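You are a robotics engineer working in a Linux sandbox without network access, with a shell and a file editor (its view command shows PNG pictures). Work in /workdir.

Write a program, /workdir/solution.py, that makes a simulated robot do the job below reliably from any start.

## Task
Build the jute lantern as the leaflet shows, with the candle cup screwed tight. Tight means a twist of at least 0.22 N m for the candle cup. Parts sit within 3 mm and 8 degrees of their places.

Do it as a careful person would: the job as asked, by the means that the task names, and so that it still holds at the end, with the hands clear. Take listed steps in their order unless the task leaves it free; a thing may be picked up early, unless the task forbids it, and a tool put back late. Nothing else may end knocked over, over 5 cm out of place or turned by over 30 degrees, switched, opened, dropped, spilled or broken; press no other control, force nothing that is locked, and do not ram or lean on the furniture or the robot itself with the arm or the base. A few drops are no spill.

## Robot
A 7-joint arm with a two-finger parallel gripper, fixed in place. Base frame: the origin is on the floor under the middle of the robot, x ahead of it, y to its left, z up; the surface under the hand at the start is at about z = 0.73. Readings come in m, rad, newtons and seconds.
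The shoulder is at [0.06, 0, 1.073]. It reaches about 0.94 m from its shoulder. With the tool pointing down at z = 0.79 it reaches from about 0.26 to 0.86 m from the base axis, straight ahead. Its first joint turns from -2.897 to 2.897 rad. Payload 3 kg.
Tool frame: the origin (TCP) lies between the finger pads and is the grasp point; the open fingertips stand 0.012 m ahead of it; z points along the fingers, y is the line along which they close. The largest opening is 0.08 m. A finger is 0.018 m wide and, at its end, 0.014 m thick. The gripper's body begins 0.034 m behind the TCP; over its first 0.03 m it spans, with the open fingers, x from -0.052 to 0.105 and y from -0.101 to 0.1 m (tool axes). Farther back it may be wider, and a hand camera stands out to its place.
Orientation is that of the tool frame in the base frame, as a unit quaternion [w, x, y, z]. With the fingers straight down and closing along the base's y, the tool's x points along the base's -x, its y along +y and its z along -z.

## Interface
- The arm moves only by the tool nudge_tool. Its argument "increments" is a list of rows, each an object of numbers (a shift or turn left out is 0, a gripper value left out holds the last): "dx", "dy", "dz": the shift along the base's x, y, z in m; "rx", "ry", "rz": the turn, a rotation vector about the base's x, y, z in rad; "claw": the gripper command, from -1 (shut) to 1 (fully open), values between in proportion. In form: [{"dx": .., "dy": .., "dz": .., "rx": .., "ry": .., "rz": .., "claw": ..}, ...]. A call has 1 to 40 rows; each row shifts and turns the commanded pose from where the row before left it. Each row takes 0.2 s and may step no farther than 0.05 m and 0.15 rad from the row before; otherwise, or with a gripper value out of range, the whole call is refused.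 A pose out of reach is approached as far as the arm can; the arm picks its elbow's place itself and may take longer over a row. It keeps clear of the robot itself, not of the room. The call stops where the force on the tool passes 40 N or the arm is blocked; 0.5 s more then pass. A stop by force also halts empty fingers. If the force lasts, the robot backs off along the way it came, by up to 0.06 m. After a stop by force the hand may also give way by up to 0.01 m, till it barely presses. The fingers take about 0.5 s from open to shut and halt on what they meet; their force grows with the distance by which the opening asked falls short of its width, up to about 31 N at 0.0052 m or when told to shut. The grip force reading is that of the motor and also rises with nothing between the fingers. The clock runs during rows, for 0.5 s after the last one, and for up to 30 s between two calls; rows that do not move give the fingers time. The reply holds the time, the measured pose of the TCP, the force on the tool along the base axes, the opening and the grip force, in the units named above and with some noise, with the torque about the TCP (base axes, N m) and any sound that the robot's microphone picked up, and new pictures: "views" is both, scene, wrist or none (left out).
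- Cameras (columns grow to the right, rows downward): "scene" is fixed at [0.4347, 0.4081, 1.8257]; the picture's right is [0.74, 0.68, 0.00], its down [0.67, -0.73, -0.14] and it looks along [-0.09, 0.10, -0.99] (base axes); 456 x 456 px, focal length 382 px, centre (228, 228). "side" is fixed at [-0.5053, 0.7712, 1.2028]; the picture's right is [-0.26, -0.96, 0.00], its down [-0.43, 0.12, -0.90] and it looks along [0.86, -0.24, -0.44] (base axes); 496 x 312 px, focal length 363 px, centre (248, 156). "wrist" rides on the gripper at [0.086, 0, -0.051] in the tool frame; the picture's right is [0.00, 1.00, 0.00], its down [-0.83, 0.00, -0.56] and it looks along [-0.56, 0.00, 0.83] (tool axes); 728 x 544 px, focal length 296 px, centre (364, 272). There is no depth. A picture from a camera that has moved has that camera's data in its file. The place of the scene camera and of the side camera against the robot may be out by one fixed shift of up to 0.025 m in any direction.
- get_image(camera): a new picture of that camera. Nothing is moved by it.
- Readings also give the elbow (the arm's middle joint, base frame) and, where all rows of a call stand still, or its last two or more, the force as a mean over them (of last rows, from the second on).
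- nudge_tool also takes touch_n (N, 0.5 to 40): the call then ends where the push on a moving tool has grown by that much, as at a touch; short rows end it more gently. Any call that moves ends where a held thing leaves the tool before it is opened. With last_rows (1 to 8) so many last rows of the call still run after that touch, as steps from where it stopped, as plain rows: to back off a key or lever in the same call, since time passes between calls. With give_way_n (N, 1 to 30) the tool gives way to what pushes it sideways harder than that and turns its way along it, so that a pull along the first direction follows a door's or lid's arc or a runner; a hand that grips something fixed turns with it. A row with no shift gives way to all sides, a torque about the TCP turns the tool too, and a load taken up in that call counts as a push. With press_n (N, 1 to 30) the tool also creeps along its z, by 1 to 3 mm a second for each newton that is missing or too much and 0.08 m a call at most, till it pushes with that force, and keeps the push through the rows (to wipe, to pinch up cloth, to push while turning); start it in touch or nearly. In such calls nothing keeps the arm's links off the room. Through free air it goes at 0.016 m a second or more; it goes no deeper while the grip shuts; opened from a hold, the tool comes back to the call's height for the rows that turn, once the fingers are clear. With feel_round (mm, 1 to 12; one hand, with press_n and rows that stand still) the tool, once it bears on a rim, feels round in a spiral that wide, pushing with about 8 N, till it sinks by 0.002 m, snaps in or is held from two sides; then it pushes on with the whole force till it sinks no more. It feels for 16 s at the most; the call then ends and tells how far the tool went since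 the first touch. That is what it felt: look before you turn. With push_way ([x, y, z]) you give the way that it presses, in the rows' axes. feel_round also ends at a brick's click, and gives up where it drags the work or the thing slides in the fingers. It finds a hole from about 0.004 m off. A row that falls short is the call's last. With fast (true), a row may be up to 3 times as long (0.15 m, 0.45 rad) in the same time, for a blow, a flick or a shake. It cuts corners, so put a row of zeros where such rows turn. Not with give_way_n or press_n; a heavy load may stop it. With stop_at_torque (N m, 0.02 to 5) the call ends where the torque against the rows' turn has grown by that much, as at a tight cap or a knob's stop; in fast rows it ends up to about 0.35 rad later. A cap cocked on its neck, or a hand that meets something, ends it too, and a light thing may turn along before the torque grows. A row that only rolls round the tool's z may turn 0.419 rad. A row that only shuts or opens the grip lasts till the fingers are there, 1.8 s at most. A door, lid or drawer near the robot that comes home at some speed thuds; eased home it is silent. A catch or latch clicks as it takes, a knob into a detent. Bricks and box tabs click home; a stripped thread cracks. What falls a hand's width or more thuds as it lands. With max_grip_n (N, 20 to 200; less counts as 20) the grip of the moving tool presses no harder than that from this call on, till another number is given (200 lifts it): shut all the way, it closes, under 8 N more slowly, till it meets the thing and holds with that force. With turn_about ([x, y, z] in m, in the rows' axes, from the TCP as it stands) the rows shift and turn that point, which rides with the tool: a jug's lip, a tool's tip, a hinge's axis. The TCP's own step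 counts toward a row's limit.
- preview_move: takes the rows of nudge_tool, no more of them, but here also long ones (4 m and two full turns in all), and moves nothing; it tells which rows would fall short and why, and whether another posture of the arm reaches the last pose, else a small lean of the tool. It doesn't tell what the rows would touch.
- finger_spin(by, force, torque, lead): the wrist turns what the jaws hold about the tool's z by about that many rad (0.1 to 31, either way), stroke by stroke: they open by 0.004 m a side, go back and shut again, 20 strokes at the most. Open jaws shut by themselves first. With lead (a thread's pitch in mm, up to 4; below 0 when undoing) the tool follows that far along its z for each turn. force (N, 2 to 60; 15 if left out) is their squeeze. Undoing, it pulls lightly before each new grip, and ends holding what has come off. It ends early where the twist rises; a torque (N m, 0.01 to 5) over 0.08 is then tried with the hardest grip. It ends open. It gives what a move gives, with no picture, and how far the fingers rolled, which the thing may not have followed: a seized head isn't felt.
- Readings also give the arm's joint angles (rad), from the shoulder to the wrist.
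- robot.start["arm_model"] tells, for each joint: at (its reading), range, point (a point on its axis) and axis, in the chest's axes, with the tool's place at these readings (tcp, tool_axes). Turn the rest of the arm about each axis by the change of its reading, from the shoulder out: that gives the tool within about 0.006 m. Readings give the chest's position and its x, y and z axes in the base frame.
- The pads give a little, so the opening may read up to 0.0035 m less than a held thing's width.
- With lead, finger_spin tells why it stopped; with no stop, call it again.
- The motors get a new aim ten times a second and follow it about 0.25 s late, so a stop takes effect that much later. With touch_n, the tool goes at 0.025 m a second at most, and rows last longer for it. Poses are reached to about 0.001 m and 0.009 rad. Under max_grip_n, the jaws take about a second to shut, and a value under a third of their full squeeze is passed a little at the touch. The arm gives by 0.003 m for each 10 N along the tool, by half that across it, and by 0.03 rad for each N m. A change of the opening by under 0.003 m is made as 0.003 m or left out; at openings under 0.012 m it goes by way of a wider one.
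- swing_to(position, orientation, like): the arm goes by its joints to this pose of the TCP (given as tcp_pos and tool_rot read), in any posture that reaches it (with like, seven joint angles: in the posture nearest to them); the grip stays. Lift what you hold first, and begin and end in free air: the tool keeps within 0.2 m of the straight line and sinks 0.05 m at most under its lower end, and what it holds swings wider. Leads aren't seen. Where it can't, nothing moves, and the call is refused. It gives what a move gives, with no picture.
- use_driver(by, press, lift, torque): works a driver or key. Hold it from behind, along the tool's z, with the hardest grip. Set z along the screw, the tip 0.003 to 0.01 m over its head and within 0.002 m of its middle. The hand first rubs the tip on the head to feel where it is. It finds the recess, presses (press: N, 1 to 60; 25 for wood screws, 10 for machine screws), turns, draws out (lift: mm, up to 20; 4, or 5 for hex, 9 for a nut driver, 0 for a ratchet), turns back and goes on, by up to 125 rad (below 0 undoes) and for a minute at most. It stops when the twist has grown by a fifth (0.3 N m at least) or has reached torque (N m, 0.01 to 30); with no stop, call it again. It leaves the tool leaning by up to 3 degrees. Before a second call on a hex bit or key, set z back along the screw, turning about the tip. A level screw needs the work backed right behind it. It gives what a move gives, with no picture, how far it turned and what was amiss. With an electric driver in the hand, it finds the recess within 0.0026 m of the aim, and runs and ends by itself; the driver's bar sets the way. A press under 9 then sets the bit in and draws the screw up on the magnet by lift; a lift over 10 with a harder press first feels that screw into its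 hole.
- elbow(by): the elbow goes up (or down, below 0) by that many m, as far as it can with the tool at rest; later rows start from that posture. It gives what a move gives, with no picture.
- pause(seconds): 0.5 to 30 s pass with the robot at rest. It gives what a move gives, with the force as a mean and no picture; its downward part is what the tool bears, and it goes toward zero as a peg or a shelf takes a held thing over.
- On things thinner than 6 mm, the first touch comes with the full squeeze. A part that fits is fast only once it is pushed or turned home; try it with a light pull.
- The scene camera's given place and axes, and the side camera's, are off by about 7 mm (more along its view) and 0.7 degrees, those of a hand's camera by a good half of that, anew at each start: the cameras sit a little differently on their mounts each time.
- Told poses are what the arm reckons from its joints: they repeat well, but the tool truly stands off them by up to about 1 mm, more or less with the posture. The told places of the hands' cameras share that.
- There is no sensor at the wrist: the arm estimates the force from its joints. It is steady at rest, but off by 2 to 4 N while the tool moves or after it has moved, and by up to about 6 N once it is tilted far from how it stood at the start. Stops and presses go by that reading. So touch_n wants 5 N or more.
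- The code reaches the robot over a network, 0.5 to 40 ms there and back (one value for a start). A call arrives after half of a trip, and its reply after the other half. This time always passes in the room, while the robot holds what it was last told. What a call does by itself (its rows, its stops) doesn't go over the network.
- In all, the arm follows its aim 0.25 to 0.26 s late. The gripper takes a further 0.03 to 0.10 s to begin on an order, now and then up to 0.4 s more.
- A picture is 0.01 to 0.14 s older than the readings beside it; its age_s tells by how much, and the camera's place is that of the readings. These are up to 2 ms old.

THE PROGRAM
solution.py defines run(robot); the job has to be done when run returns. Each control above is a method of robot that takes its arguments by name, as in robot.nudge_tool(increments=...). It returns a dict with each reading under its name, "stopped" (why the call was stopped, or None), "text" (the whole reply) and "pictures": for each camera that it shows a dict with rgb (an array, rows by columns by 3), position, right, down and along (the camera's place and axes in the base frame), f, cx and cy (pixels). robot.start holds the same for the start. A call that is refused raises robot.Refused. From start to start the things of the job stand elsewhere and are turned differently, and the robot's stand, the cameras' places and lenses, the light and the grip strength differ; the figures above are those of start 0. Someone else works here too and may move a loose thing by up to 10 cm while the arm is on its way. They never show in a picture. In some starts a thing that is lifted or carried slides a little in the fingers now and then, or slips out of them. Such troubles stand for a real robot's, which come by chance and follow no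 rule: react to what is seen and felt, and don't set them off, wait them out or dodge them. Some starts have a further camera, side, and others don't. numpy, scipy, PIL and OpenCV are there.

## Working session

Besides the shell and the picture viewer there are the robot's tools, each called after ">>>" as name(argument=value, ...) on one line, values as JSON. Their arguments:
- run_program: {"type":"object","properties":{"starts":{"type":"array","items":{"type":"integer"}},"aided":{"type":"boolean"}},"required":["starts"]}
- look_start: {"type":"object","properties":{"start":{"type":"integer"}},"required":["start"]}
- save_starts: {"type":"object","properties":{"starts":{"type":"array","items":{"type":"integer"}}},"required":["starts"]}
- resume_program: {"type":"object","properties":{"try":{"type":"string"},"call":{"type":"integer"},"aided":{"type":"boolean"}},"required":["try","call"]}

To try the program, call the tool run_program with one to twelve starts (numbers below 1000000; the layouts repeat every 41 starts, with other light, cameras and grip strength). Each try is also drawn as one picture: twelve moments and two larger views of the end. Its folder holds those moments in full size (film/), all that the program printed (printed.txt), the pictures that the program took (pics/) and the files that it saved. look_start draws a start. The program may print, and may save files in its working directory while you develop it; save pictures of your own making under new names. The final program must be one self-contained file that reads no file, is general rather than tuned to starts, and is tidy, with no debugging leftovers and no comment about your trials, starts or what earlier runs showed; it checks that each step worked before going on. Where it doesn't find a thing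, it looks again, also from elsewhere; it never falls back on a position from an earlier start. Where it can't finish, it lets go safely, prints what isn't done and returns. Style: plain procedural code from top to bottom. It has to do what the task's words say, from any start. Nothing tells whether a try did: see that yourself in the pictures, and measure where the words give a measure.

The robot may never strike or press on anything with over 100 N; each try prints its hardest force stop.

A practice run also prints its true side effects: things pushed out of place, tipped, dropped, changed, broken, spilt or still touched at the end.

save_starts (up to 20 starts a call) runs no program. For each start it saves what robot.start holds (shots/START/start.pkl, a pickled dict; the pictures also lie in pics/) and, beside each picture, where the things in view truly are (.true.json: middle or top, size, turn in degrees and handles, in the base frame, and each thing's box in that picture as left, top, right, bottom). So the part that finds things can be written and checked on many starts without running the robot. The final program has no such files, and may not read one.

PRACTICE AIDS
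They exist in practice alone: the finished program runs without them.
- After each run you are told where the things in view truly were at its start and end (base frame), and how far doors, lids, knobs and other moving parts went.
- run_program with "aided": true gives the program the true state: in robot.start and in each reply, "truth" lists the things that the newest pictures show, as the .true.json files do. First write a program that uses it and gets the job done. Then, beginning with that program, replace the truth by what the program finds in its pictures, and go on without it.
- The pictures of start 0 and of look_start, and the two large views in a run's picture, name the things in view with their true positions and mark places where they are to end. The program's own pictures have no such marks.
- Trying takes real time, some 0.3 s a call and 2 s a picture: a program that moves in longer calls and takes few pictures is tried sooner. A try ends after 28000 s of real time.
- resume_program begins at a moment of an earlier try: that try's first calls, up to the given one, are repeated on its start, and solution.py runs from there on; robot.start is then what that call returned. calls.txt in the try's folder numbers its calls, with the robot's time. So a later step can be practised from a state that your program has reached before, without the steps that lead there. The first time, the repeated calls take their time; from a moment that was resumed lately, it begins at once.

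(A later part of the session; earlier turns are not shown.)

```bash
cd /workdir && cat src/60_pick.py
```

```text
# ---------------------------------------------------------------- taking a part

ASLANT = (0.0, -0.7, 0.025)


def grasp(kind, yaw, pitch, along):
    """The tool's pose in a part's frame when it holds the part, this far along x from its middle."""
    axes = hand(yaw, pitch)
    return frame([along, 0, kind.grip - 0.008 + 0.009 * abs(np.sin(pitch))] - 0.008 * axes[:, 2], axes)


def grasps(kind):
    """The ways to hold a part, as yaw, pitch and place along it."""
    if kind is LAID:
        return [ASLANT]
    flat = kind is PANEL or kind is FALLEN
    yaws = np.arange(0, 6.28, np.pi if flat else np.pi / 4 if kind is FLOOR else np.pi / 12)
    return [(yaw, pitch, along) for along in ((0, 0.025, -0.025) if flat else (0,))
            for pitch in (0, -0.2, 0.2, -0.35, 0.35, -0.5, 0.5, -0.65) for yaw in yaws]


def crowding(tool, opening, points):
    """How badly the hand lacks room; above 1 it is out of the question."""
    lowest = min(apply(tool, corners(*box))[:, 2].min() for box in BODY)
    room = min(clearance(tool, opening, points), lowest - BOARD)
    return 30 * max(0, 0.01 - room) + 130 * max(0, 0.003 - room)


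def plan_grip(w, item):
    """The best way to hold a part, upright if there is room and reach: the tool's pose in its frame, and the opening."""
    kind, best = item.kind, (9, None, None)
    points = obstacles(w, item.pose[:3, 3], but=item)
    for yaw, pitch, along in grasps(kind):
        hold = grasp(kind, yaw, pitch, along)
        for spare in (0.008,) if kind is FLOOR else (0.016, 0.008):
            opening = min(0.08, kind.width + spare)
            cost = strain(item.pose @ hold) + 0.6 * abs(pitch) + 0.5 * max(pitch, 0) - 5 * spare
            cost += 0.15 * bool(pitch) + 0.4 * (kind is PANEL and along != 0)
            if cost < best[0]:
                cost += crowding(item.pose @ hold, opening, points)
                best = min(best, (cost, hold, opening), key=lambda entry: entry[0])
    if best[0] > 1.9:
        raise Trouble(f"the hand has no room to take the {kind.name}")
    return best[1:]


def facing(w, axes, point, distance, slant):
    """The tool's pose from which the camera sees the point at this distance, slant off the fingers' direction."""
    return frame(point - axes @ (w.mount[:3, 3] + distance * np.array([-np.sin(slant), 0, np.cos(slant)])), axes)


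def shows_winding(view, pose):
    """Whether a standing panel has its winding uppermost instead of its smooth rail."""
    strip = np.array([np.linspace([-0.022, y, PANEL.face], [0.022, y, PANEL.face], 110) for y in (-0.001, 0, 0.001)])
    light = np.log(sample(view.rgb, project(view, apply(pose, strip))).mean((0, 2)) + 8)
    return np.std(gaussian_filter1d(light, 1) - gaussian_filter1d(light, 6)) > 0.04


def levelled(kind, pose):
    return upright(apply(pose, UP * kind.face) - UP * kind.face, yaw_of(pose[:3, :3]))


def examine(w, item):
    """Measures a part from close by, and the pegs round it. Ends just over it; gives the grip and its opening."""
    kind, item.score = item.kind, 0.0
    hold, opening = plan_grip(w, item)
    pose = facing(w, (item.pose @ hold)[:3, :3], apply(item.pose, UP * kind.face), 0.09 + 1.3 * kind.radius, 0.25)
    travel(w, lifted_clear(w, pose, 0.08), 0.08)
    first = snap(w)
    found = spot(w, first, kind, item.pose[:3, 3], 0.02, 3) + [rate(w, [first], kind, item.pose, (6, 4, 2, 1.5, 1))]
    score, pose = max(found, key=lambda entry: entry[0])
    if score < 0.12:
        raise Trouble(f"the {kind.name} is not where it was seen")
    item.pose = pose
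    bare = without(first, w.loose)
    pegs = spot(w, bare, PEG, at_height(item.pose, BOARD)[:3, 3], kind.radius + 0.04, 8)
    w.fixed += [thing(PEG, pose) for score, pose in pegs if score > 0.3]
    hold, opening = plan_grip(w, item)
    travel(w, lifted_clear(w, shifted(item.pose @ hold, UP * (kind.height - kind.grip + 0.035)), opening), opening)
    slack = [0.003, 0.003, 0.003, 0.05, 0.05, 0.05 * bool(kind.period)]
    views = [first, snap(w)]
    guesses = [levelled(kind, item.pose)] + ([item.pose] if kind is PANEL else askew(first, kind, item.pose, [0]))
    fits = [fit(views, kind.form, guess, slack, (6, 4, 3, 2, 1.5, 1, 1)) for guess in guesses]
    item.pose, item.score = max(fits, key=lambda entry: entry[1] + 0.1 * (entry is fits[0]))
    if item.score < (0.45 if kind is FALLEN else 0.3) or is_built(w, kind, item.pose):
        raise Trouble(f"the {kind.name} does not look right from close by")
    if np.linalg.norm(lean_of(item.pose[:3, 2])) < 0.04:
        item.pose = levelled(kind, item.pose)
    item.on_its_side = kind is PANEL and all(shows_winding(view, item.pose) for view in views)
    return shifted(hold, -UP * 0.012 * item.on_its_side), opening


def close_on(w, kind, opening):
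    for squeeze in kind.squeezes:
        if -0.0015 < kind.width - grip(w, kind.width - squeeze) < kind.give and w.reply["finger_force"] > 3:
            return
        grip(w, opening)
    raise Trouble(f"the fingers did not close on the {kind.name}")


def straddle(w, item, hold, opening):
    """Lowers the open fingers round the part; if they touch something, again a little to either side."""
    kind, up = item.kind, item.pose[:3, 2]
    for aside in 0, 0.0015, -0.0015:
        goal = item.pose @ hold @ frame([0, aside, 0])
        go(w, shifted(goal, up * (kind.height - kind.grip + 0.02)), step=0.01)
        if feel(w, shifted(goal, up * 0.005), 0.003) and feel(w, goal) or w.tool[2, 3] < goal[2, 3] + 0.0025:
            return
    w.fixed += [thing(PEG, frame(apply(w.tool, [0, side * (opening / 2 + 0.007), 0.012]) - UP * PEG.height))
                for side in (-1, 1)]
    raise Trouble(f"the fingers touched something beside the {kind.name}")


def take(w, item):
    """Grips a loose part and lifts it off its place."""
    kind = item.kind
    try:
        hold, opening = examine(w, item)
        straddle(w, item, hold, opening)
        before = np.linalg.inv(w.tool) @ item.pose
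        close_on(w, kind, opening)
    except Trouble:
        if item.score < 0.5:
            w.mistaken.append(item)
        raise
    w.loose = [other for other in w.loose if other is not item]
    w.taken.append(item)
    before[1, 3] -= apply(before, UP * (kind.grip - 0.005))[1]
    home = item.pose if item.pose[2, 3] < BOARD + 0.02 else (homes(w, kind) or [item.pose])[-1]
    w.held = SimpleNamespace(kind=kind, pose=before, width=w.width, home=home)
    seen, w.held.edges = in_fingers(snap(w), kind, before)
    w.held.pose = sideways_from(seen, kind, before)
    w.held.bias = np.linalg.inv(seen) @ w.held.pose
    go(w, shifted(w.tool, UP * 0.025), step=0.005)


def in_fingers(view, kind, guess):
    """Fits the held part from this guess: its pose in the tool's frame, and the share of its edges found."""
    form = kind.form
    if kind is PANEL:  # seen edge on, and standing out in front of the fingers
        form, view = EDGE_ON, SimpleNamespace(**{**vars(view), "free": np.ones_like(view.free)})
    slack = [0.001, 0.001, 0.001, 0.02, 0.02, 0.03 * bool(kind.period)]
    pose, edges = fit([view], form, view.tool @ guess, slack, (5, 3, 2, 1.5, 1, 1))
    return np.linalg.inv(view.tool) @ pose, edges


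def sideways_from(seen, kind, known):
    """The known pose, with what one picture tells well taken from the seen one: the shift and turns sideways."""
    axes = turn(turn_of(seen[:3, :3] @ known[:3, :3].T) * [kind is PANEL, 0, 1]) @ known[:3, :3]
    top = apply(known, UP * kind.face) * [1, 0, 1] + apply(seen, UP * kind.face) * [0, 1, 0]
    return frame(top - axes[:, 2] * kind.face, axes)


def check_grip(w, view):
    """Measures how the part sits in the fingers, and searches for it there if it has slid."""
    held, kind = w.held, w.held.kind
    last = held.pose @ np.linalg.inv(held.bias)
    seen, edges = in_fingers(view, kind, last)
    if edges < 0.85 * held.edges:
        for down in np.arange(0, 0.013, 0.0025):
            for ahead, tilt in ((0, 0), (0.003, 0), (-0.003, 0), (0, 0.1), (0, -0.1)):
                other, more = in_fingers(view, kind, frame([ahead, 0, down], turn([0, tilt, 0])) @ last)
                if more > edges + 0.08:
                    seen, edges = other, more
    if edges < 0.5 * held.edges:
        raise Trouble(f"the {kind.name} sits badly in the fingers")
    seen = seen @ held.bias
    top = apply(held.pose, UP * kind.face)
    slide = np.cross(apply(seen, UP * kind.face) - top, unit(top - w.mount[:3, 3]))[1]
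    tilt = turn_of(seen[:3, :3] @ held.pose[:3, :3].T)[1]
    held.pose = seen if abs(slide) > 0.0008 or abs(tilt) > 0.03 else sideways_from(seen, kind, held.pose)


def let_go(w):
    """Opens the fingers and draws the hand off upwards."""
    kind, w.held = w.held.kind, None
    grip(w, kind.width + 0.007)
    go(w, shifted(w.tool, UP * (kind.height - kind.grip + 0.03)), step=0.01)


def spiral(count, spacing):
    """Level shifts that cover a spot evenly, from its middle outwards."""
    return [heading(2.4 * k) * spacing * 0.56 * np.sqrt(k + 1) * (k > 0) for k in range(count)]


def insert(w, goal, mouth, depth, tries):
    """Lowers the tool to the goal; where the part catches, it rises a little and tries the next of these changes.

    The narrow way begins mouth over the goal; the part is in when it is less than depth over the goal.
    """
    for change in tries:
        aim = frame(goal[:3, 3] + change[:3, 3], change[:3, :3] @ goal[:3, :3])
        move(w, at_height(aim, max(w.tool[2, 3] + 0.002, goal[2, 3] + mouth + 0.002)), 0.002)
        if feel(w, aim, 0.0012) or w.tool[2, 3] < goal[2, 3] + depth:
            return
    raise Trouble(f"the {w.held.kind.name} does not go in")


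def set_down(w, poses, *next_holds):
    """Leaves the held part at the pose that best suits the hand, now and for the next holds; gives that pose."""
    def cost(pose):
        points = obstacles(w, pose[:3, 3])
        return sum(strain(pose @ hold) + abs(stretch(pose @ hold) - 0.5) + crowding(pose @ hold, 0.08, points)
                   for hold in holds)

    holds = [np.linalg.inv(w.held.pose), *next_holds]
    pose = min(poses, key=cost)
    travel(w, shifted(pose @ holds[0], UP * 0.03))
    feel(w, shifted(pose @ holds[0], -UP * 0.003))
    let_go(w)
    return pose


def homes(w, kind):
    """The places on the boards from which parts of this kind have been taken."""
    return [upright(item.pose[:3, 3] * [1, 1, 0] + UP * BOARD, yaw_of(item.pose[:3, :3]))
            for item in w.taken if item.kind is kind and item.pose[2, 3] < BOARD + 0.004]


def pick(w, kind):
    """Takes a part of this kind. A fallen panel is first laid where the floor stood, and gripped there at a slant."""
    item = survey(w, kind)
    take(w, item)
    if item.on_its_side or item.kind is FALLEN:
        spots = turns((homes(w, FLOOR) or [w.held.home])[0][:3, 3], 24)
        if item.on_its_side:
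            set_down(w, [pose @ frame([0, -0.038, 0], turn([-0.45, 0, 0])) for pose in spots])
            raise Trouble("a panel stood on its side and had to be laid flat")
        take(w, thing(LAID, set_down(w, spots, grasp(LAID, *ASLANT))))
```

```bash
cd /workdir && cat src/70_place.py src/90_run.py
```

```text
# ---------------------------------------------------------------- putting a part on the lantern

def locate(w, views):
    """Measures where the lantern stands: by its floor once that is on, before by its rod and top ring."""
    parts = built(w)
    views = [without(view, parts[len(RINGS) + 1:] + ([thing(w.held.kind, view.tool @ w.held.pose)] if w.held else []))
             for view in views]
    if len(parts) > len(RINGS):
        seat = w.built[len(RINGS)].pose
        pose, edges = max((fit(views, FLOOR.form, w.foot @ upright([0, 0, 0], yaw) @ seat,
                               [0.002, 0.002, 0.001, 0.003, 0.003, 0.02], (5, 3, 2, 1.5, 1, 1))
                           for yaw in (0, 0.08, -0.08, -0.16, -0.24)), key=lambda entry: entry[1])
        pose = pose @ np.linalg.inv(seat)
    else:
        stack = BASE + sum(item.kind.height for item in parts)
        rod = [(0.0069, stack + 0.002, SHOULDER - 0.001)] * 2 * (stack < SHOULDER - 0.01)
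        form = shape(ring(0.0647, 0.022)[::4], ring(0.0021, STUD), ring(0.0061, SHOULDER), light=0.4,
                     barrels=rod + [(0.0029, TENON + 0.001, STUD - 0.002)] * 4)
        pose, edges = fit(views, form, w.foot, [0.002, 0.002, 0.001, 0.002, 0.002, 0], (5, 3, 2, 1.5, 1, 1))
    if edges < 0.2:
        raise Trouble("the lantern is not where it was")
    w.foot = pose


def measure_tenon(w):
    """Turns the foot's frame so that it is square with the tenon."""
    top, side, views = apply(w.foot, UP * TENON), side_of(w.foot[:3, 3]), []
    for yaw in side + np.arange(8) * np.pi / 16 - 0.2:
        travel(w, frame(top + 0.04 * heading(yaw) + UP * 0.002, hand(yaw)), 0.08)
        views.append(snap(w))
    locate(w, views)
    w.foot = max((fit(views, SQUARE, w.foot @ upright([0, 0, 0], yaw), [0.0002, 0.0002, 0.0002, 0, 0, 0.1], (2, 1.5, 1, 1))
                  for yaw in np.arange(0, np.pi / 2, 0.13)), key=lambda entry: entry[1])[0]


def line_up(w, seats, gap, near):
    """Brings the held part over the handiest of its seats (poses in the foot's frame) and measures both.

    They are measured gap apart and end near apart. Gives the seat and the tool's pose for it. The floor hides the
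    rod from the camera, so with it in the hand it is only checked that the lantern stands where it was measured.
    """
    def tool_for(seat):
        return w.foot @ seat @ np.linalg.inv(w.held.pose)

    seat = w.aim = min(seats, key=lambda seat: strain(tool_for(seat)))
    over = shifted(tool_for(seat), UP * gap)
    aside = 0.1 if w.held.kind is FLOOR else 0.06
    travel(w, within_reach(shifted(over, -aside * unit(over[:3, 0] * [1, 1, 0]))))
    first = snap(w)
    go(w, over, step=0.015)
    second = snap(w)
    check_grip(w, second)
    if w.held.kind is not FLOOR:
        locate(w, [first, second])
    elif not shows(w, first, WHITE, built(w)[-1].pose):
        raise Trouble("the lantern is not where it was")
    for height in gap, near:
        go(w, shifted(tool_for(seat), UP * height), step=0.005)
    return seat, tool_for(seat)


def shows(w, view, kind, pose):
    """Whether the picture shows the part within 3 mm of this pose."""
    play = 0.0002 if any(kind is other for other in RINGS + [CUP]) else 0.001
    found, edges = fit([view], kind.form, pose, [play, play, 0.002, 0.01, 0.01, 0.03 * bool(kind.period)], (4, 3, 2, 1.5, 1))
    return (edges > 0.28 and likeness(w, view, kind, found) > (0.07 if kind is DISC or kind is CUP else 0.5)
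            and np.linalg.norm(apply(found, UP * kind.face) - apply(pose, UP * kind.face)) < 0.003)


def look_at(w, kind, pose, yaw, distance):
    """A picture of a part's place on the lantern, with the camera looking towards yaw."""
    top = apply(pose, UP * kind.face)
    travel(w, lifted_clear(w, facing(w, hand(yaw), top, distance, 0.6), 0.08, [thing(kind, pose)]), 0.08)
    return snap(w)


def is_seated(w, kind, seat):
    """Looks, from up to three sides, whether the part is on its seat."""
    pose, side = w.foot @ seat, side_of(w.foot[:3, 3])
    return any(shows(w, look_at(w, kind, pose, yaw, 0.17), kind, pose)
               for yaw in (yaw_of(w.tool[:3, :3] @ FLIP), side, side + 1.6))


def stuck_on_lantern(w, kind, seat):
    """A list with the part in it, if it has stayed on the lantern beside or above its seat."""
    pose, side = w.foot @ seat, side_of(w.foot[:3, 3])
    views = [look_at(w, kind, pose, side + turn_by, 0.22) for turn_by in (2.0, 1.0, 0.0, -1.0)]
    places = [apply(pose, UP * rise) for rise in np.arange(0, max(0.02, TENON - seat[2, 3]), 0.016)]
    return [item for item in rummage(w, views, kind, 0.42, places) if all(shows(w, view, kind, item.pose) for view in views)]


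def confirm(w, kind, seat):
    if not is_seated(w, kind, seat):
        raise Trouble(f"the {kind.name} is not on its seat")
    w.built.append(thing(kind, seat))
    w.aim = None


def thread_ring(w, kind):
    """Takes a drum or disc as far down the rod as the hand can follow, and lets it slide home."""
    pick(w, kind)
    height = BASE + sum(item.kind.height for item in w.built)
    seat, goal = line_up(w, turns(UP * height, 16), STUD - height + 0.03, STUD - height + 0.004)
    lowest = max(goal[2, 3], apply(w.foot, UP * STUD)[2] - 0.03)
    mouth = goal[2, 3] + SHOULDER - height - lowest
    insert(w, at_height(goal, lowest), mouth, mouth - 0.005, [frame(shift) for shift in spiral(12, 0.0012)])
    let_go(w)
    confirm(w, kind, seat)


def fit_floor(w, kind):
    measure_tenon(w)
    pick(w, kind)
    seat, goal = line_up(w, turns(UP * SHOULDER, 4), 0.06, STUD - SHOULDER + 0.004)
    tries = [upright(shift, yaw) for yaw in (0, 0.06, -0.06) for shift in spiral(12, 0.0006)]
    insert(w, shifted(goal, -UP * 0.002), TENON - SHOULDER + 0.002, 0.005, tries)
    let_go(w)
    confirm(w, kind, seat)


def set_cup(w, kind):
    """Stands the cup on the start of the stud's thread."""
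    pick(w, kind)
    seat, goal = line_up(w, turns(UP * (TENON + 0.0045), 16), 0.045, 0.013)
    insert(w, shifted(goal, -UP * 0.004), 0.011, 0.007, [frame(shift) for shift in spiral(12, 0.0012)])
    let_go(w)
    confirm(w, kind, seat)


def straddle_cup(w, turn_by):
    """Brings the open fingers round the cup, upright and centred on the stud."""
    centre = apply(w.foot, UP * (TENON + CUP.grip + 0.002))
    pose = frame(centre, hand(side_of(centre) + turn_by))
    if np.linalg.norm(w.tool[:3, 3] - centre) > 0.01:
        travel(w, shifted(pose, UP * 0.04), 0.06)
        locate(w, [snap(w)])
        pose[:2, 3] = apply(w.foot, UP * TENON)[:2]
    go(w, pose, step=0.012, opening=0.06)


def spin_cup(w):
    """Spins the cup down its thread until it meets the floor."""
    for _ in range(9):
        if w.spun < THREAD:
            straddle_cup(w, 0.8)
            reply = take_reply(w, w.robot.finger_spin(by=min(6.3, THREAD + 0.1 - w.spun), force=20, torque=0.2, lead=1.0))
            w.spun = THREAD if "twist" in (reply["stopped"] or "") else w.spun + abs(reply.get("fingers rolled", 0))


def wring_cup(w, start):
    """Turns the cup on by one stroke, pressing lightly; tells whether the whole lantern has turned along with it.

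    Pressed onto the table like this, the lantern only turns under about twice the twist that is asked for.
    """
    straddle_cup(w, 2.6)
    grip(w, 0.0)
    stopped = move(w, shifted(w.tool, -UP * 0.002), 0.001)
    for count in range(17):
        locate(w, [snap(w)])
        tight = wrap(start - yaw_of(w.foot[:3, :3])) > 0.24
        if tight or stopped or count == 16:
            break
        stopped = follow(w, [frame(w.tool[:3, 3], turn(-UP * angle) @ w.tool[:3, :3]) for angle in (0.05, 0.1, 0.15)])
    grip(w, 0.06)
    return tight


def tighten_cup(w, kind):
    spin_cup(w)
    locate(w, [snap(w)])
    start, seat = yaw_of(w.foot[:3, :3]), upright(UP * TENON)
    tight = any(wring_cup(w, start) for _ in range(5))
    go(w, shifted(w.tool, UP * 0.035), step=0.01)
    if not (tight and is_seated(w, kind, seat)):
        raise Trouble("the candle cup does not come tight")
    w.built[-1].pose, w.tight = seat, True


def set_candle(w, kind):
    pick(w, kind)
    seat, goal = line_up(w, turns(UP * (TENON + 0.0115), 16), 0.04, 0.019)
    insert(w, shifted(goal, -UP * 0.003), 0.016, 0.007, [frame(shift) for shift in spiral(15, 0.001)])
    let_go(w)
    confirm(w, kind, seat)


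ON_END = frame([0, 0.0035, 0.045], turn([0, 0, np.pi / 2]) @ turn([0, -np.pi / 2, 0]))


def free_slots(w):
    """The seats of the empty slots, the handiest for a hand that holds its panel at a slant first."""
    def cost(seat):
        tool = w.foot @ seat @ ON_END @ grasp(LAID, *ASLANT)
        return strain(shifted(tool, UP * 0.06)) + strain(tool) + 0.2 * abs(wrist_bend(tool) - 0.8)

    seats = [pose @ upright([SLOT, 0, 0], np.pi / 2) for pose in turns(UP * (SHOULDER + 0.0055), 4)]
    return sorted((seat for seat in seats if not is_built(w, PANEL, w.foot @ seat)), key=cost)


def slot_in_aslant(w, seat):
    """Stands a panel that is held by its edges in its slot, with the hand outside the lantern."""
    def tool_for(out, up):
        return w.foot @ seat @ frame([0, -out, up]) @ ON_END @ np.linalg.inv(w.held.pose)

    w.aim = seat
    travel(w, tool_for(0.025, 0.04))
    first = snap(w)
    go(w, tool_for(0.01, 0.022), step=0.005)
    second = snap(w)
    check_grip(w, second)
    locate(w, [first, second])
    go(w, tool_for(0.006, 0.019), step=0.005)
    insert(w, tool_for(0, -0.003), 0.016, 0.007, [frame(shift) for shift in spiral(36, 0.0007)])
    w.held = None
    grip(w, 0.08)
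    go(w, w.tool @ frame([0, 0, -0.04]), step=0.008)


def set_panel(w, kind):
    """Slots in a panel. The slots that suit a fallen one are kept till last."""
    pick(w, kind)
    slots = free_slots(w)
    if w.held.kind is LAID:
        seat = slots[0]
        slot_in_aslant(w, seat)
    else:
        seat, goal = line_up(w, [slots[-1] @ way for way in turns([0, 0, 0], 2)], 0.1, 0.019)
        insert(w, shifted(goal, -UP * 0.003), 0.016, 0.007, [frame(shift) for shift in spiral(25, 0.0007)])
        let_go(w)
    confirm(w, kind, seat)


def check_panels(w):
    """Looks whether all the panels are still in their slots; one that is not counts as unbuilt again."""
    view = look_down(w, w.foot[:3, 3], 0.8, 0.45)
    for index, item in enumerate(w.built):
        if item.kind is PANEL and not (shows(w, view, PANEL, w.foot @ item.pose) or is_seated(w, PANEL, item.pose)):
            w.aim = w.built.pop(index).pose
            raise Trouble("a panel has left its slot")


def set_roof(w, kind):
    check_panels(w)
    pick(w, kind)
    seat, goal = line_up(w, turns(UP * (SHOULDER + 0.0955 - 0.008), 4), 0.04, 0.015)
    insert(w, shifted(goal, -UP * 0.003), 0.012, 0.007, [frame(shift) for shift in spiral(12, 0.002)])
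    let_go(w)
    confirm(w, kind, seat)


# ---------------------------------------------------------------- the job

STEPS = ([("find", FOOT, get_bearings)] + [("thread", kind, thread_ring) for kind in RINGS]
         + [("fit", FLOOR, fit_floor), ("put on", CUP, set_cup), ("tighten", CUP, tighten_cup), ("put in", CANDLE, set_candle)]
         + [("slot in", PANEL, set_panel)] * 4 + [("put on", ROOF, set_roof)])


def free_hand(w):
    """Sets down what the hand holds, opens it and takes it up out of the way."""
    if w.held:
        feel(w, shifted(w.tool, UP * 0.04))
        set_down(w, [w.held.home])
    grip(w, min(0.08, w.width + 0.01))
    feel(w, within_reach(at_height(w.tool, max(w.tool[2, 3] + 0.01, 1.03))), 0.005)
    mend_posture(w)


def recover(w, kind):
    """Gets ready for another attempt: looks whether the part has come to rest on the lantern, and forgets the rest."""
    if w.held:
        w.aim = None
    free_hand(w)
    w.loose = []
    if w.found:
        find_lantern_again(w)
    if w.aim is not None:
        if is_seated(w, kind, w.aim):
            w.built.append(thing(kind, w.aim))
        else:
            w.loose = stuck_on_lantern(w, kind, w.aim)
        w.aim = w.aim if w.loose else None


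def steps_left(w):
    return STEPS[w.found + len(w.built) + w.tight:]


def build(w):
    """Does the steps in their order. After a setback it goes on from how things stand, up to eight times a step."""
    setbacks, troubled = [], False
    while steps_left(w) and setbacks.count(len(steps_left(w))) < 8:
        _, kind, step = steps_left(w)[0]
        try:
            (recover if troubled else step)(w, kind)
            troubled = False
        except (Trouble, w.robot.Refused) as trouble:
            print(f"Setback: {trouble}.")
            setbacks.append(len(steps_left(w)))
            troubled = True


def run(robot):
    w = SimpleNamespace(robot=robot, found=False, spun=0.0, tight=False, held=None, aim=None, foot=frame([0, 0, 0]),
                        built=[], loose=[], fixed=[], taken=[], mistaken=[], leaflet=np.zeros((0, 3)))
    picture = take_reply(w, robot.start)["pictures"]["wrist"]
    w.mount = w.told_mount = np.linalg.inv(w.tool) @ frame(picture["position"], camera_axes(picture))
    build(w)
    try:
        free_hand(w)
    except (Trouble, robot.Refused) as trouble:
        print(f"The hand is not clear, because {trouble}.")
    undone = [f"{verb} the {kind.name}" for verb, kind, _ in steps_left(w)]
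    print(f"Not done: {', '.join(undone)}." if undone else "The lantern is built.")
```

```bash
cd /workdir && cat src/25_clear.py src/30_vision.py src/35_calib.py src/40_find.py
```

```text
# ---------------------------------------------------------------- keeping the hand clear

BODY = np.array([[[-0.022, -0.103, -0.11], [0.022, 0.103, -0.034]], [[-0.033, -0.103, -0.11], [0.033, 0.103, -0.053]],
                 [[-0.055, -0.03, -0.11], [0.0, 0.03, -0.046]], [[0.072, -0.018, -0.11], [0.109, 0.018, -0.04]],
                 [[0.03, -0.018, -0.11], [0.072, 0.018, -0.063]], [[-0.062, -0.062, -0.3], [0.062, 0.062, -0.1]]])


def finger_boxes(opening):
    """The fingers as boxes (low corner, high corner) in the tool's frame."""
    boxes = []
    for half, outer, low, high in ((0.009, 0.014, -0.008, 0.012), (0.0105, 0.021, -0.02, -0.008),
                                   (0.0105, 0.028, -0.036, -0.02)):
        boxes.append([[-half, opening / 2, low], [half, opening / 2 + outer, high]])
        boxes.append([[-half, -opening / 2 - outer, low], [half, -opening / 2, high]])
    return np.array(boxes)


def corners(low, high):
    return np.array(np.meshgrid(*zip(low, high))).reshape(3, -1).T


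def thing(kind, pose, score=1.0):
    return SimpleNamespace(kind=kind, pose=pose, score=score, on_its_side=False)


def bulk(item):
    """Points all over a thing, down to the table."""
    points = apply(item.pose, np.r_[item.kind.form.edges[::2, 0], item.kind.paint[::3], [UP * item.kind.height]])
    if item.kind is FOOT:
        points = np.r_[points, apply(item.pose, ring(0.007, STUD)[::4, 0])]
    points = np.concatenate([points - UP * drop for drop in np.arange(0, points[:, 2].max() - TABLE, 0.012)])
    points = points[points[:, 2] > TABLE]
    return points[np.unique((points / 0.004).round(), axis=0, return_index=True)[1]]


def obstacles(w, near, but=None):
    """Points on everything known that stands near this place."""
    items = [thing(FOOT, w.foot)] + built(w) + w.loose + w.fixed
    points = np.concatenate([w.leaflet] + [bulk(item) for item in items if item is not but
                                           and np.hypot(*(item.pose[:2, 3] - near[:2])) < 0.3])
    return points[np.hypot(*(points[:, :2] - near[:2]).T) < 0.22]


def built(w):
    """The parts that are on the lantern, with their poses in the room."""
    return [thing(item.kind, w.foot @ item.pose) for item in w.built]


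def clearance(tool, opening, points):
    """The smallest gap between the hand and the points; below 0 they are inside it."""
    local = apply(np.linalg.inv(tool), points).astype(np.float32)
    boxes = np.r_[BODY, finger_boxes(opening)].astype(np.float32)
    local = local[(np.abs(local - [0.025, 0, -0.14]) < [0.11, 0.125, 0.175]).all(1)]
    return np.maximum(boxes[:, :1] - local, local - boxes[:, 1:]).max(2).min(initial=0.02)


def lifted_clear(w, pose, opening, also=()):
    """The pose, within reach and raised until the hand is clear of everything."""
    points = np.concatenate([obstacles(w, pose[:3, 3])] + [bulk(item) for item in also])
    while clearance(within_reach(pose), opening, points) < 0.012:
        pose = shifted(pose, UP * 0.005)
    return within_reach(pose)


def go(w, goal, **options):
    if move(w, goal, **options):
        raise Trouble("the arm did not get where it was sent")


def travel(w, goal, opening=None):
    """Goes to the goal: straight if that is near and free, else up, over everything and down."""
    way = way_to(w, goal, 0.01, 0.1)
    points = obstacles(w, goal[:3, 3]) if len(way) < 12 and not w.held else None
    if points is None or min(clearance(pose, max(opening or 0, w.width), points) for pose in way) < 0.008:
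        top = max([TABLE + STUD] + [item.pose[2, 3] + item.kind.height for item in built(w)])
        load = apply(w.held.pose, np.r_[w.held.kind.form.edges[:, 0], [[0, 0, 0]]]) if w.held else np.zeros((1, 3))
        hang = max(0.02, -(load @ w.tool[2, :3]).min(), -(load @ goal[2, :3]).min())
        height = max(top + hang + 0.025, min(w.tool[2, 3], goal[2, 3]))
        if w.tool[2, 3] < height - 0.002:
            go(w, within_reach(at_height(w.tool, height)), step=0.025)
        mend_posture(w)
        go(w, within_reach(at_height(goal, max(height, goal[2, 3]))), opening=opening)
    go(w, goal, step=0.025, opening=opening)


def mend_posture(w):
    """Takes the empty hand high up and brings elbow and wrist back to their usual posture, if they have left it."""
    joints = w.reply["joint angles"]
    if (abs(joints[2]) > 0.8 or abs(joints[4]) > 1.5) and not w.held:
        move(w, within_reach(at_height(w.tool, max(w.tool[2, 3], 1.1))))
        side = side_of(w.tool[:3, 3])
        x, y, z, s = Rotation.from_matrix(hand(side + 0.8)).as_quat().tolist()
        place = ARM * [1, 1, 0] + 0.5 * heading(side) + UP * 1.12
        try:
            take_reply(w, w.robot.swing_to(position=place.tolist(), orientation=[s, x, y, z],
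                                           like=[float(side), 0.0, 0.0, 1.9, 0.0, 1.2, -0.8]))
        except w.robot.Refused:
            take_reply(w, w.robot.elbow(by=0.2))


# ---------------------------------------------------------------- pictures

def camera_axes(picture):
    left, _, right = np.linalg.svd(np.array([picture["right"], picture["down"], picture["along"]]).T)
    return left @ right


def snap(w):
    """A picture from the hand's camera, taken at rest."""
    picture = take_reply(w, w.robot.nudge_tool(increments=[{}], views="wrist"))["pictures"]["wrist"]
    return make_view(w, picture)


def make_view(w, picture):
    """The picture with the poses of tool and camera, and with a mask of what the hand leaves free."""
    tool = frame(w.tool[:3, 3], camera_axes(picture) @ w.told_mount[:3, :3].T)
    rgb = picture["rgb"].astype(np.float32)
    view = SimpleNamespace(rgb=rgb, tool=tool, camera=tool @ w.mount, f=picture["f"],
                           centre=np.array([picture["cx"], picture["cy"]]) - 0.5)
    view.free = np.zeros(rgb.shape[:2], np.uint8)
    view.free[3:int(project(view, apply(tool, [0.022, 0, -0.033]))[1]), 3:-3] = 255
    for low, high in finger_boxes(w.width):
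        cover(view, apply(tool, corners(low - 0.002, high + 0.001)))
    return view


def cover(view, points):
    """Takes the area that these points span out of the picture's mask."""
    if apply(np.linalg.inv(view.camera), points)[:, 2].min() > 0.005:
        hull = cv2.convexHull(project(view, points).round().astype(np.int32))
        cv2.fillConvexPoly(view.free, hull, 0)
        cv2.polylines(view.free, [hull], True, 0, 7)


def without(view, items):
    """A copy of the view in which these things are masked out."""
    view = SimpleNamespace(**{**vars(view), "free": view.free.copy()})
    for item in items:
        cover(view, apply(item.pose, np.r_[item.kind.form.edges[:, 0], [UP * item.kind.height]]))
    return view


def project(view, points):
    local = (np.asarray(points) - view.camera[:3, 3]) @ view.camera[:3, :3]
    return local[..., :2] / np.maximum(local[..., 2:], 1e-3) * view.f + view.centre


def sample(image, pixels, how=cv2.INTER_LINEAR):
    grid = np.clip(pixels, -99, 9999).astype(np.float32).reshape(len(pixels), -1, 2)
    values = cv2.remap(image, grid[..., 0], grid[..., 1], how, borderMode=cv2.BORDER_REPLICATE)
    return values.reshape(pixels.shape[:-1] + image.shape[2:])


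def in_sight(view, pixels):
    return sample(view.free, pixels, cv2.INTER_NEAREST) > 0


def outline(view, form, pose):
    """The shape's edge samples that face the camera: points, pixels, normals in the picture and darker sides."""
    eye = apply(np.linalg.inv(pose), view.camera[:3, 3])
    edges = [form.edges]
    for radius, low, high in form.barrels:
        if np.hypot(*eye[:2]) > 1.5 * radius:
            for side in (-1, 1):
                out = heading(bearing(eye) + side * np.arccos((radius + form.core) / np.hypot(*eye[:2])))
                rim = out * radius + np.sign(out) * form.core
                edges.append(line(rim + UP * low, rim + UP * high, unit(eye - rim), unit(eye - rim)))
    edges = np.concatenate(edges)
    sight = unit(eye - edges[:, 0])
    edges = edges[((edges[:, 2:4] * sight[:, None]).sum(2).max(1) > 0.05)
                  & (np.abs((edges[:, 1] * sight).sum(1)) < 0.985)]
    points = apply(pose, edges[:, 0])
    pixels = project(view, points)
    along, dark = (project(view, apply(pose, edges[:, 0] + edges[:, k] * 1e-4)) - pixels for k in (1, 4))
    normals = unit(along)[:, ::-1] * [-1, 1]
    keep = in_sight(view, pixels) if len(pixels) else np.zeros(0, bool)
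    return points[keep], pixels[keep], normals[keep], np.sign((dark * normals).sum(1).round(9))[keep]


def nearest_edges(view, form, pixels, normals, dark, spread):
    """How far along its normal each sample's edge lies in the picture, and how clear that edge is (0 to 1)."""
    blur = np.clip(0.5 * spread, 0.7, 2.5)
    reach = np.ceil(2.5 * spread + 3 * blur)
    steps = np.arange(-reach, reach + 0.1, 0.5)
    across = pixels[:, None] + steps[:, None] * normals[:, None]
    along = (normals[:, ::-1] * [-1, 1])[:, None]
    colours = sum(sample(view.rgb, across + along * k, cv2.INTER_CUBIC) for k in np.array([-1.5, 0, 1.5]) * blur) / 3
    mean = colours.mean(1, keepdims=True) + 12
    slope = gaussian_filter1d(colours, 2 * blur, axis=1, order=1) * 3 * blur / np.linalg.norm(mean, axis=2, keepdims=True)
    light = (slope * unit(mean)).sum(2)
    hue = np.linalg.norm(slope - light[..., None] * unit(mean), axis=2)
    strength = np.hypot(light * form.light, hue * 3)
    before, here, after = strength[:, 2:-4], strength[:, 3:-3], strength[:, 4:-2]
    peak = (here >= before) & (here > after) & (light[:, 3:-3] * dark[:, None] <= 0)
    offsets = steps[3:-3] + 0.25 * (after - before) / np.maximum(2 * here - before - after, 1e-9)
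    clear = peak * here ** 2 / (here ** 2 + 0.06 ** 2)
    best = (peak * here / (here + 0.15) * np.exp(-0.5 * (offsets / spread) ** 2)).argmax(1)
    rows = np.arange(len(best))
    return np.where(peak[rows, best], offsets[rows, best], 0), clear[rows, best]


def fit(views, form, pose, slack, spreads=(3, 2, 1.5, 1, 1), mount_slack=None):
    """Moves the shape until its edges lie on those in the pictures.

    slack tells how far it may shift along and turn about its own axes. With mount_slack the camera's seat on
    the hand is fitted as well. Gives the pose and the share of the edges that were found.
    """
    slack = np.r_[slack, np.zeros(6) if mount_slack is None else mount_slack]
    total, found = np.zeros(12), 0.0
    for spread in spreads:
        slopes, offsets, clears = [np.zeros((0, 12))], [[]], [[]]
        for view in views:
            points, pixels, normals, dark = outline(view, form, pose)
            if len(points):
                offset, clear = nearest_edges(view, form, pixels, normals, dark, spread)
                local = apply(np.linalg.inv(view.camera), points)
                pull = np.c_[normals * view.f, -((pixels - view.centre) * normals).sum(1)] / local[:, 2:]
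                own = pull @ view.camera[:3, :3].T @ pose[:3, :3]
                arms = apply(np.linalg.inv(pose), points)
                slopes.append(np.c_[own, np.cross(arms, own), -pull, -np.cross(local, pull)] * slack)
                offsets.append(offset)
                clears.append(clear)
        slopes, offsets, clears = np.concatenate(slopes), np.concatenate(offsets), np.concatenate(clears)
        if len(offsets) < 12:
            return pose, 0.0
        step = np.zeros(12)
        for scale in (1.0, 0.7, 0.5, 0.4):
            weights = clears / (1 + ((offsets - slopes @ step) / (scale * spread)) ** 2) / spread ** 2
            step = np.linalg.solve((slopes.T * weights) @ slopes + np.eye(12), (slopes.T * weights) @ offsets - total)
        total += step
        found = np.mean(clears * np.exp(-((offsets - slopes @ step) / 0.9) ** 2))
        step = step * slack
        pose = pose @ frame(step[:3], turn(step[3:6]))
        for view in views:
            view.camera = view.camera @ frame(step[6:9], turn(step[9:]))
    return pose, found


def from_above(view, centre, half, scale):
    """The picture as a map of the level plane through centre: colours, what is in sight, and the map's points."""
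    steps = np.arange(-half, half, scale)
    points = np.dstack(np.meshgrid(steps, steps) + (np.zeros((len(steps), len(steps))),)) + centre
    pixels = project(view, points)
    return sample(view.rgb, pixels, cv2.INTER_CUBIC).clip(0), in_sight(view, pixels), points


# ---------------------------------------------------------------- the camera's seat, and the leaflet

def features(view, centre):
    """Distinct spots of the picture: their directions in the camera's axes, and what they look like."""
    colours, seen, points = from_above(view, centre, 0.4, 0.0008)
    grey = np.log(colours.mean(2) + 20)
    grey = np.clip(128 + 160 * (grey - cv2.GaussianBlur(grey, (0, 0), 12)), 0, 255).astype(np.uint8)
    finder = cv2.SIFT_create(1200, contrastThreshold=0.03, enable_precise_upscale=True)
    spots, looks = finder.detectAndCompute(grey, cv2.erode(seen.astype(np.uint8), np.ones((9, 9))))
    places = points[0, 0] + np.array([spot.pt + (0,) for spot in spots]) * 0.0008
    return unit(apply(np.linalg.inv(view.camera), places)), looks


def sight_lines(cameras, pairs):
    """For spots seen in two pictures: the two cameras' places and the two directions."""
    first, second = cameras[pairs[:, 0].astype(int)], cameras[pairs[:, 1].astype(int)]
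    return (first[:, :3, 3], np.einsum("nij,nj->ni", first[:, :3, :3], pairs[:, 2:5]),
            second[:, :3, 3], np.einsum("nij,nj->ni", second[:, :3, :3], pairs[:, 5:8]))


def misses(cameras, pairs):
    """The angle by which each pair of sight lines fails to meet."""
    here, one, there, other = sight_lines(cameras, pairs)
    base = there - here
    return (np.cross(one, other) * base).sum(1) / np.linalg.norm(np.c_[np.cross(one, base), np.cross(other, base)], axis=1)


def calibrate(w, views, centre):
    """Finds the camera's seat that makes the pictures agree; gives the points in space that they share."""
    spots = [features(view, centre) for view in views]
    pairs = np.array([[i, j, *spots[i][0][best.queryIdx], *spots[j][0][best.trainIdx]]
                      for i in range(len(views)) for j in range(i)
                      for best, second in cv2.BFMatcher().knnMatch(spots[i][1], spots[j][1], k=2)
                      if best.distance < 0.75 * second.distance])
    cameras = np.array([view.camera for view in views])
    pairs = pairs[np.abs(misses(cameras, pairs)) < 0.06]

    def errors(change):
        return np.r_[misses(cameras @ frame(change[:3], turn(change[3:])), pairs), change * 0.15]

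    change = np.zeros(6)
    for scale in (0.01, 0.003, 0.0013):
        change = least_squares(errors, change, loss="cauchy", f_scale=scale, x_scale=0.003).x
    correction = frame(change[:3], turn(change[3:]))
    pairs = pairs[np.abs(misses(cameras @ correction, pairs)) < 0.002]
    if len(pairs) < 150:
        raise Trouble("the hand's pictures do not agree with each other")
    w.mount = w.mount @ correction
    for view in views:
        view.camera = view.tool @ w.mount
    here, one, there, other = sight_lines(cameras @ correction, pairs)
    across = np.cross(one, other)
    points = here + one * ((np.cross(there - here, other) * across).sum(1) / (across ** 2).sum(1))[:, None]
    return points[np.linalg.norm(across, axis=1) > 0.12]


# ---------------------------------------------------------------- finding parts

def scan(view, kind, centre, half, count):
    """The poses near centre at which the part's top edges match the picture best."""
    scale = 0.001
    colours, seen, points = from_above(view, np.r_[centre[:2], centre[2] + kind.face], half + kind.radius * 1.5, scale)
    colours = cv2.GaussianBlur(colours, (0, 0), 0.8)
    level = cv2.GaussianBlur(colours.mean(2), (0, 0), 4)[..., None] + 15
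    slope = (cv2.Sobel(colours, -1, 1, 0) + 1j * cv2.Sobel(colours, -1, 0, 1)) / 8 / level
    grain, rise = (slope ** 2).mean(2), slope.mean(2)
    grain, rise = seen * grain / (np.abs(grain) + 0.025 ** 2), seen * rise / (np.abs(rise) + 0.04)
    image = cv2.GaussianBlur(np.dstack([grain.real, grain.imag, rise.real, rise.imag]).astype(np.float32), (0, 0), 0.7)
    edges = kind.form.edges[np.abs(kind.form.edges[:, 0, 2] - kind.face) < 0.0035]
    edges = edges[np.abs(edges[:, 1, 2]) < 0.5]
    size = int(kind.radius * 1.5 / scale)
    yaws = np.arange(0, kind.period, 0.07) if kind.period else [0.0]
    scores = []
    for yaw in yaws:
        at, along, dark = ((edges[:, k, 0] + 1j * edges[:, k, 1]) * np.exp(1j * yaw) for k in (0, 1, 4))
        stencil = np.zeros((2 * size + 1, 2 * size + 1, 4), np.float32)
        cells = np.round([at.imag / scale, at.real / scale]).astype(int) + size
        np.add.at(stencil, tuple(cells), -np.c_[(along ** 2).real, (along ** 2).imag, dark.real, dark.imag])
        scores.append(cv2.matchTemplate(image, stencil, cv2.TM_CCORR))
    best = np.max(scores, 0)
    rows, columns = np.nonzero(best == cv2.dilate(best, np.ones((13, 13))))
    order = np.argsort(-best[rows, columns])[:count]
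    return [upright(points[i + size, j + size] - UP * kind.face, yaws[np.argmax([s[i, j] for s in scores])])
            for i, j in zip(rows[order], columns[order])]


def colour_of(view, points):
    """The logarithms of red, green and blue at these points; a colour that nothing has if they are out of sight."""
    pixels = project(view, points)
    seen = in_sight(view, pixels)
    return np.log(sample(view.rgb, pixels)[seen].mean(0) + 8) if seen.mean() >= 0.4 else np.array([18.0, 9.0, 0.0])


def hue_of(view, points):
    return -np.diff(colour_of(view, points))


def likeness(w, view, kind, pose):
    """How well the hue at this pose agrees with the part's (0 to 1), allowing for some overexposure."""
    colour, hue = colour_of(view, apply(pose, kind.paint)), w.hue + kind.hue
    expected = colour[2] + np.array([hue.sum(), hue[1], 0])
    expected -= np.clip(expected - np.log(255 + 8), 0, 0.25)
    miss = np.linalg.norm(np.diff(colour - expected))
    return np.exp(-(miss / (0.09 + 0.3 * np.linalg.norm(kind.hue))) ** 3)


def rate(w, views, kind, pose, spreads=(2, 1.5, 1)):
    """Fits a part to the pictures; gives a score for its edges and hue, and its pose."""
    pose, edges = fit(views, kind.form, pose, [0.003, 0.003, 0.001 * min(2, len(views)), 0.03, 0.03, 0.05 * bool(kind.period)], spreads)
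    return edges * max(likeness(w, view, kind, pose) for view in views), pose


def spot(w, view, kind, centre, half, count=10):
    """Where the part may be in this picture, as (score, pose), the likeliest first."""
    found = [rate(w, [view], kind, pose) for pose in scan(view, kind, centre, half, count) if likeness(w, view, kind, pose) > 0.1]
    return sorted(found, key=lambda entry: -entry[0])
```

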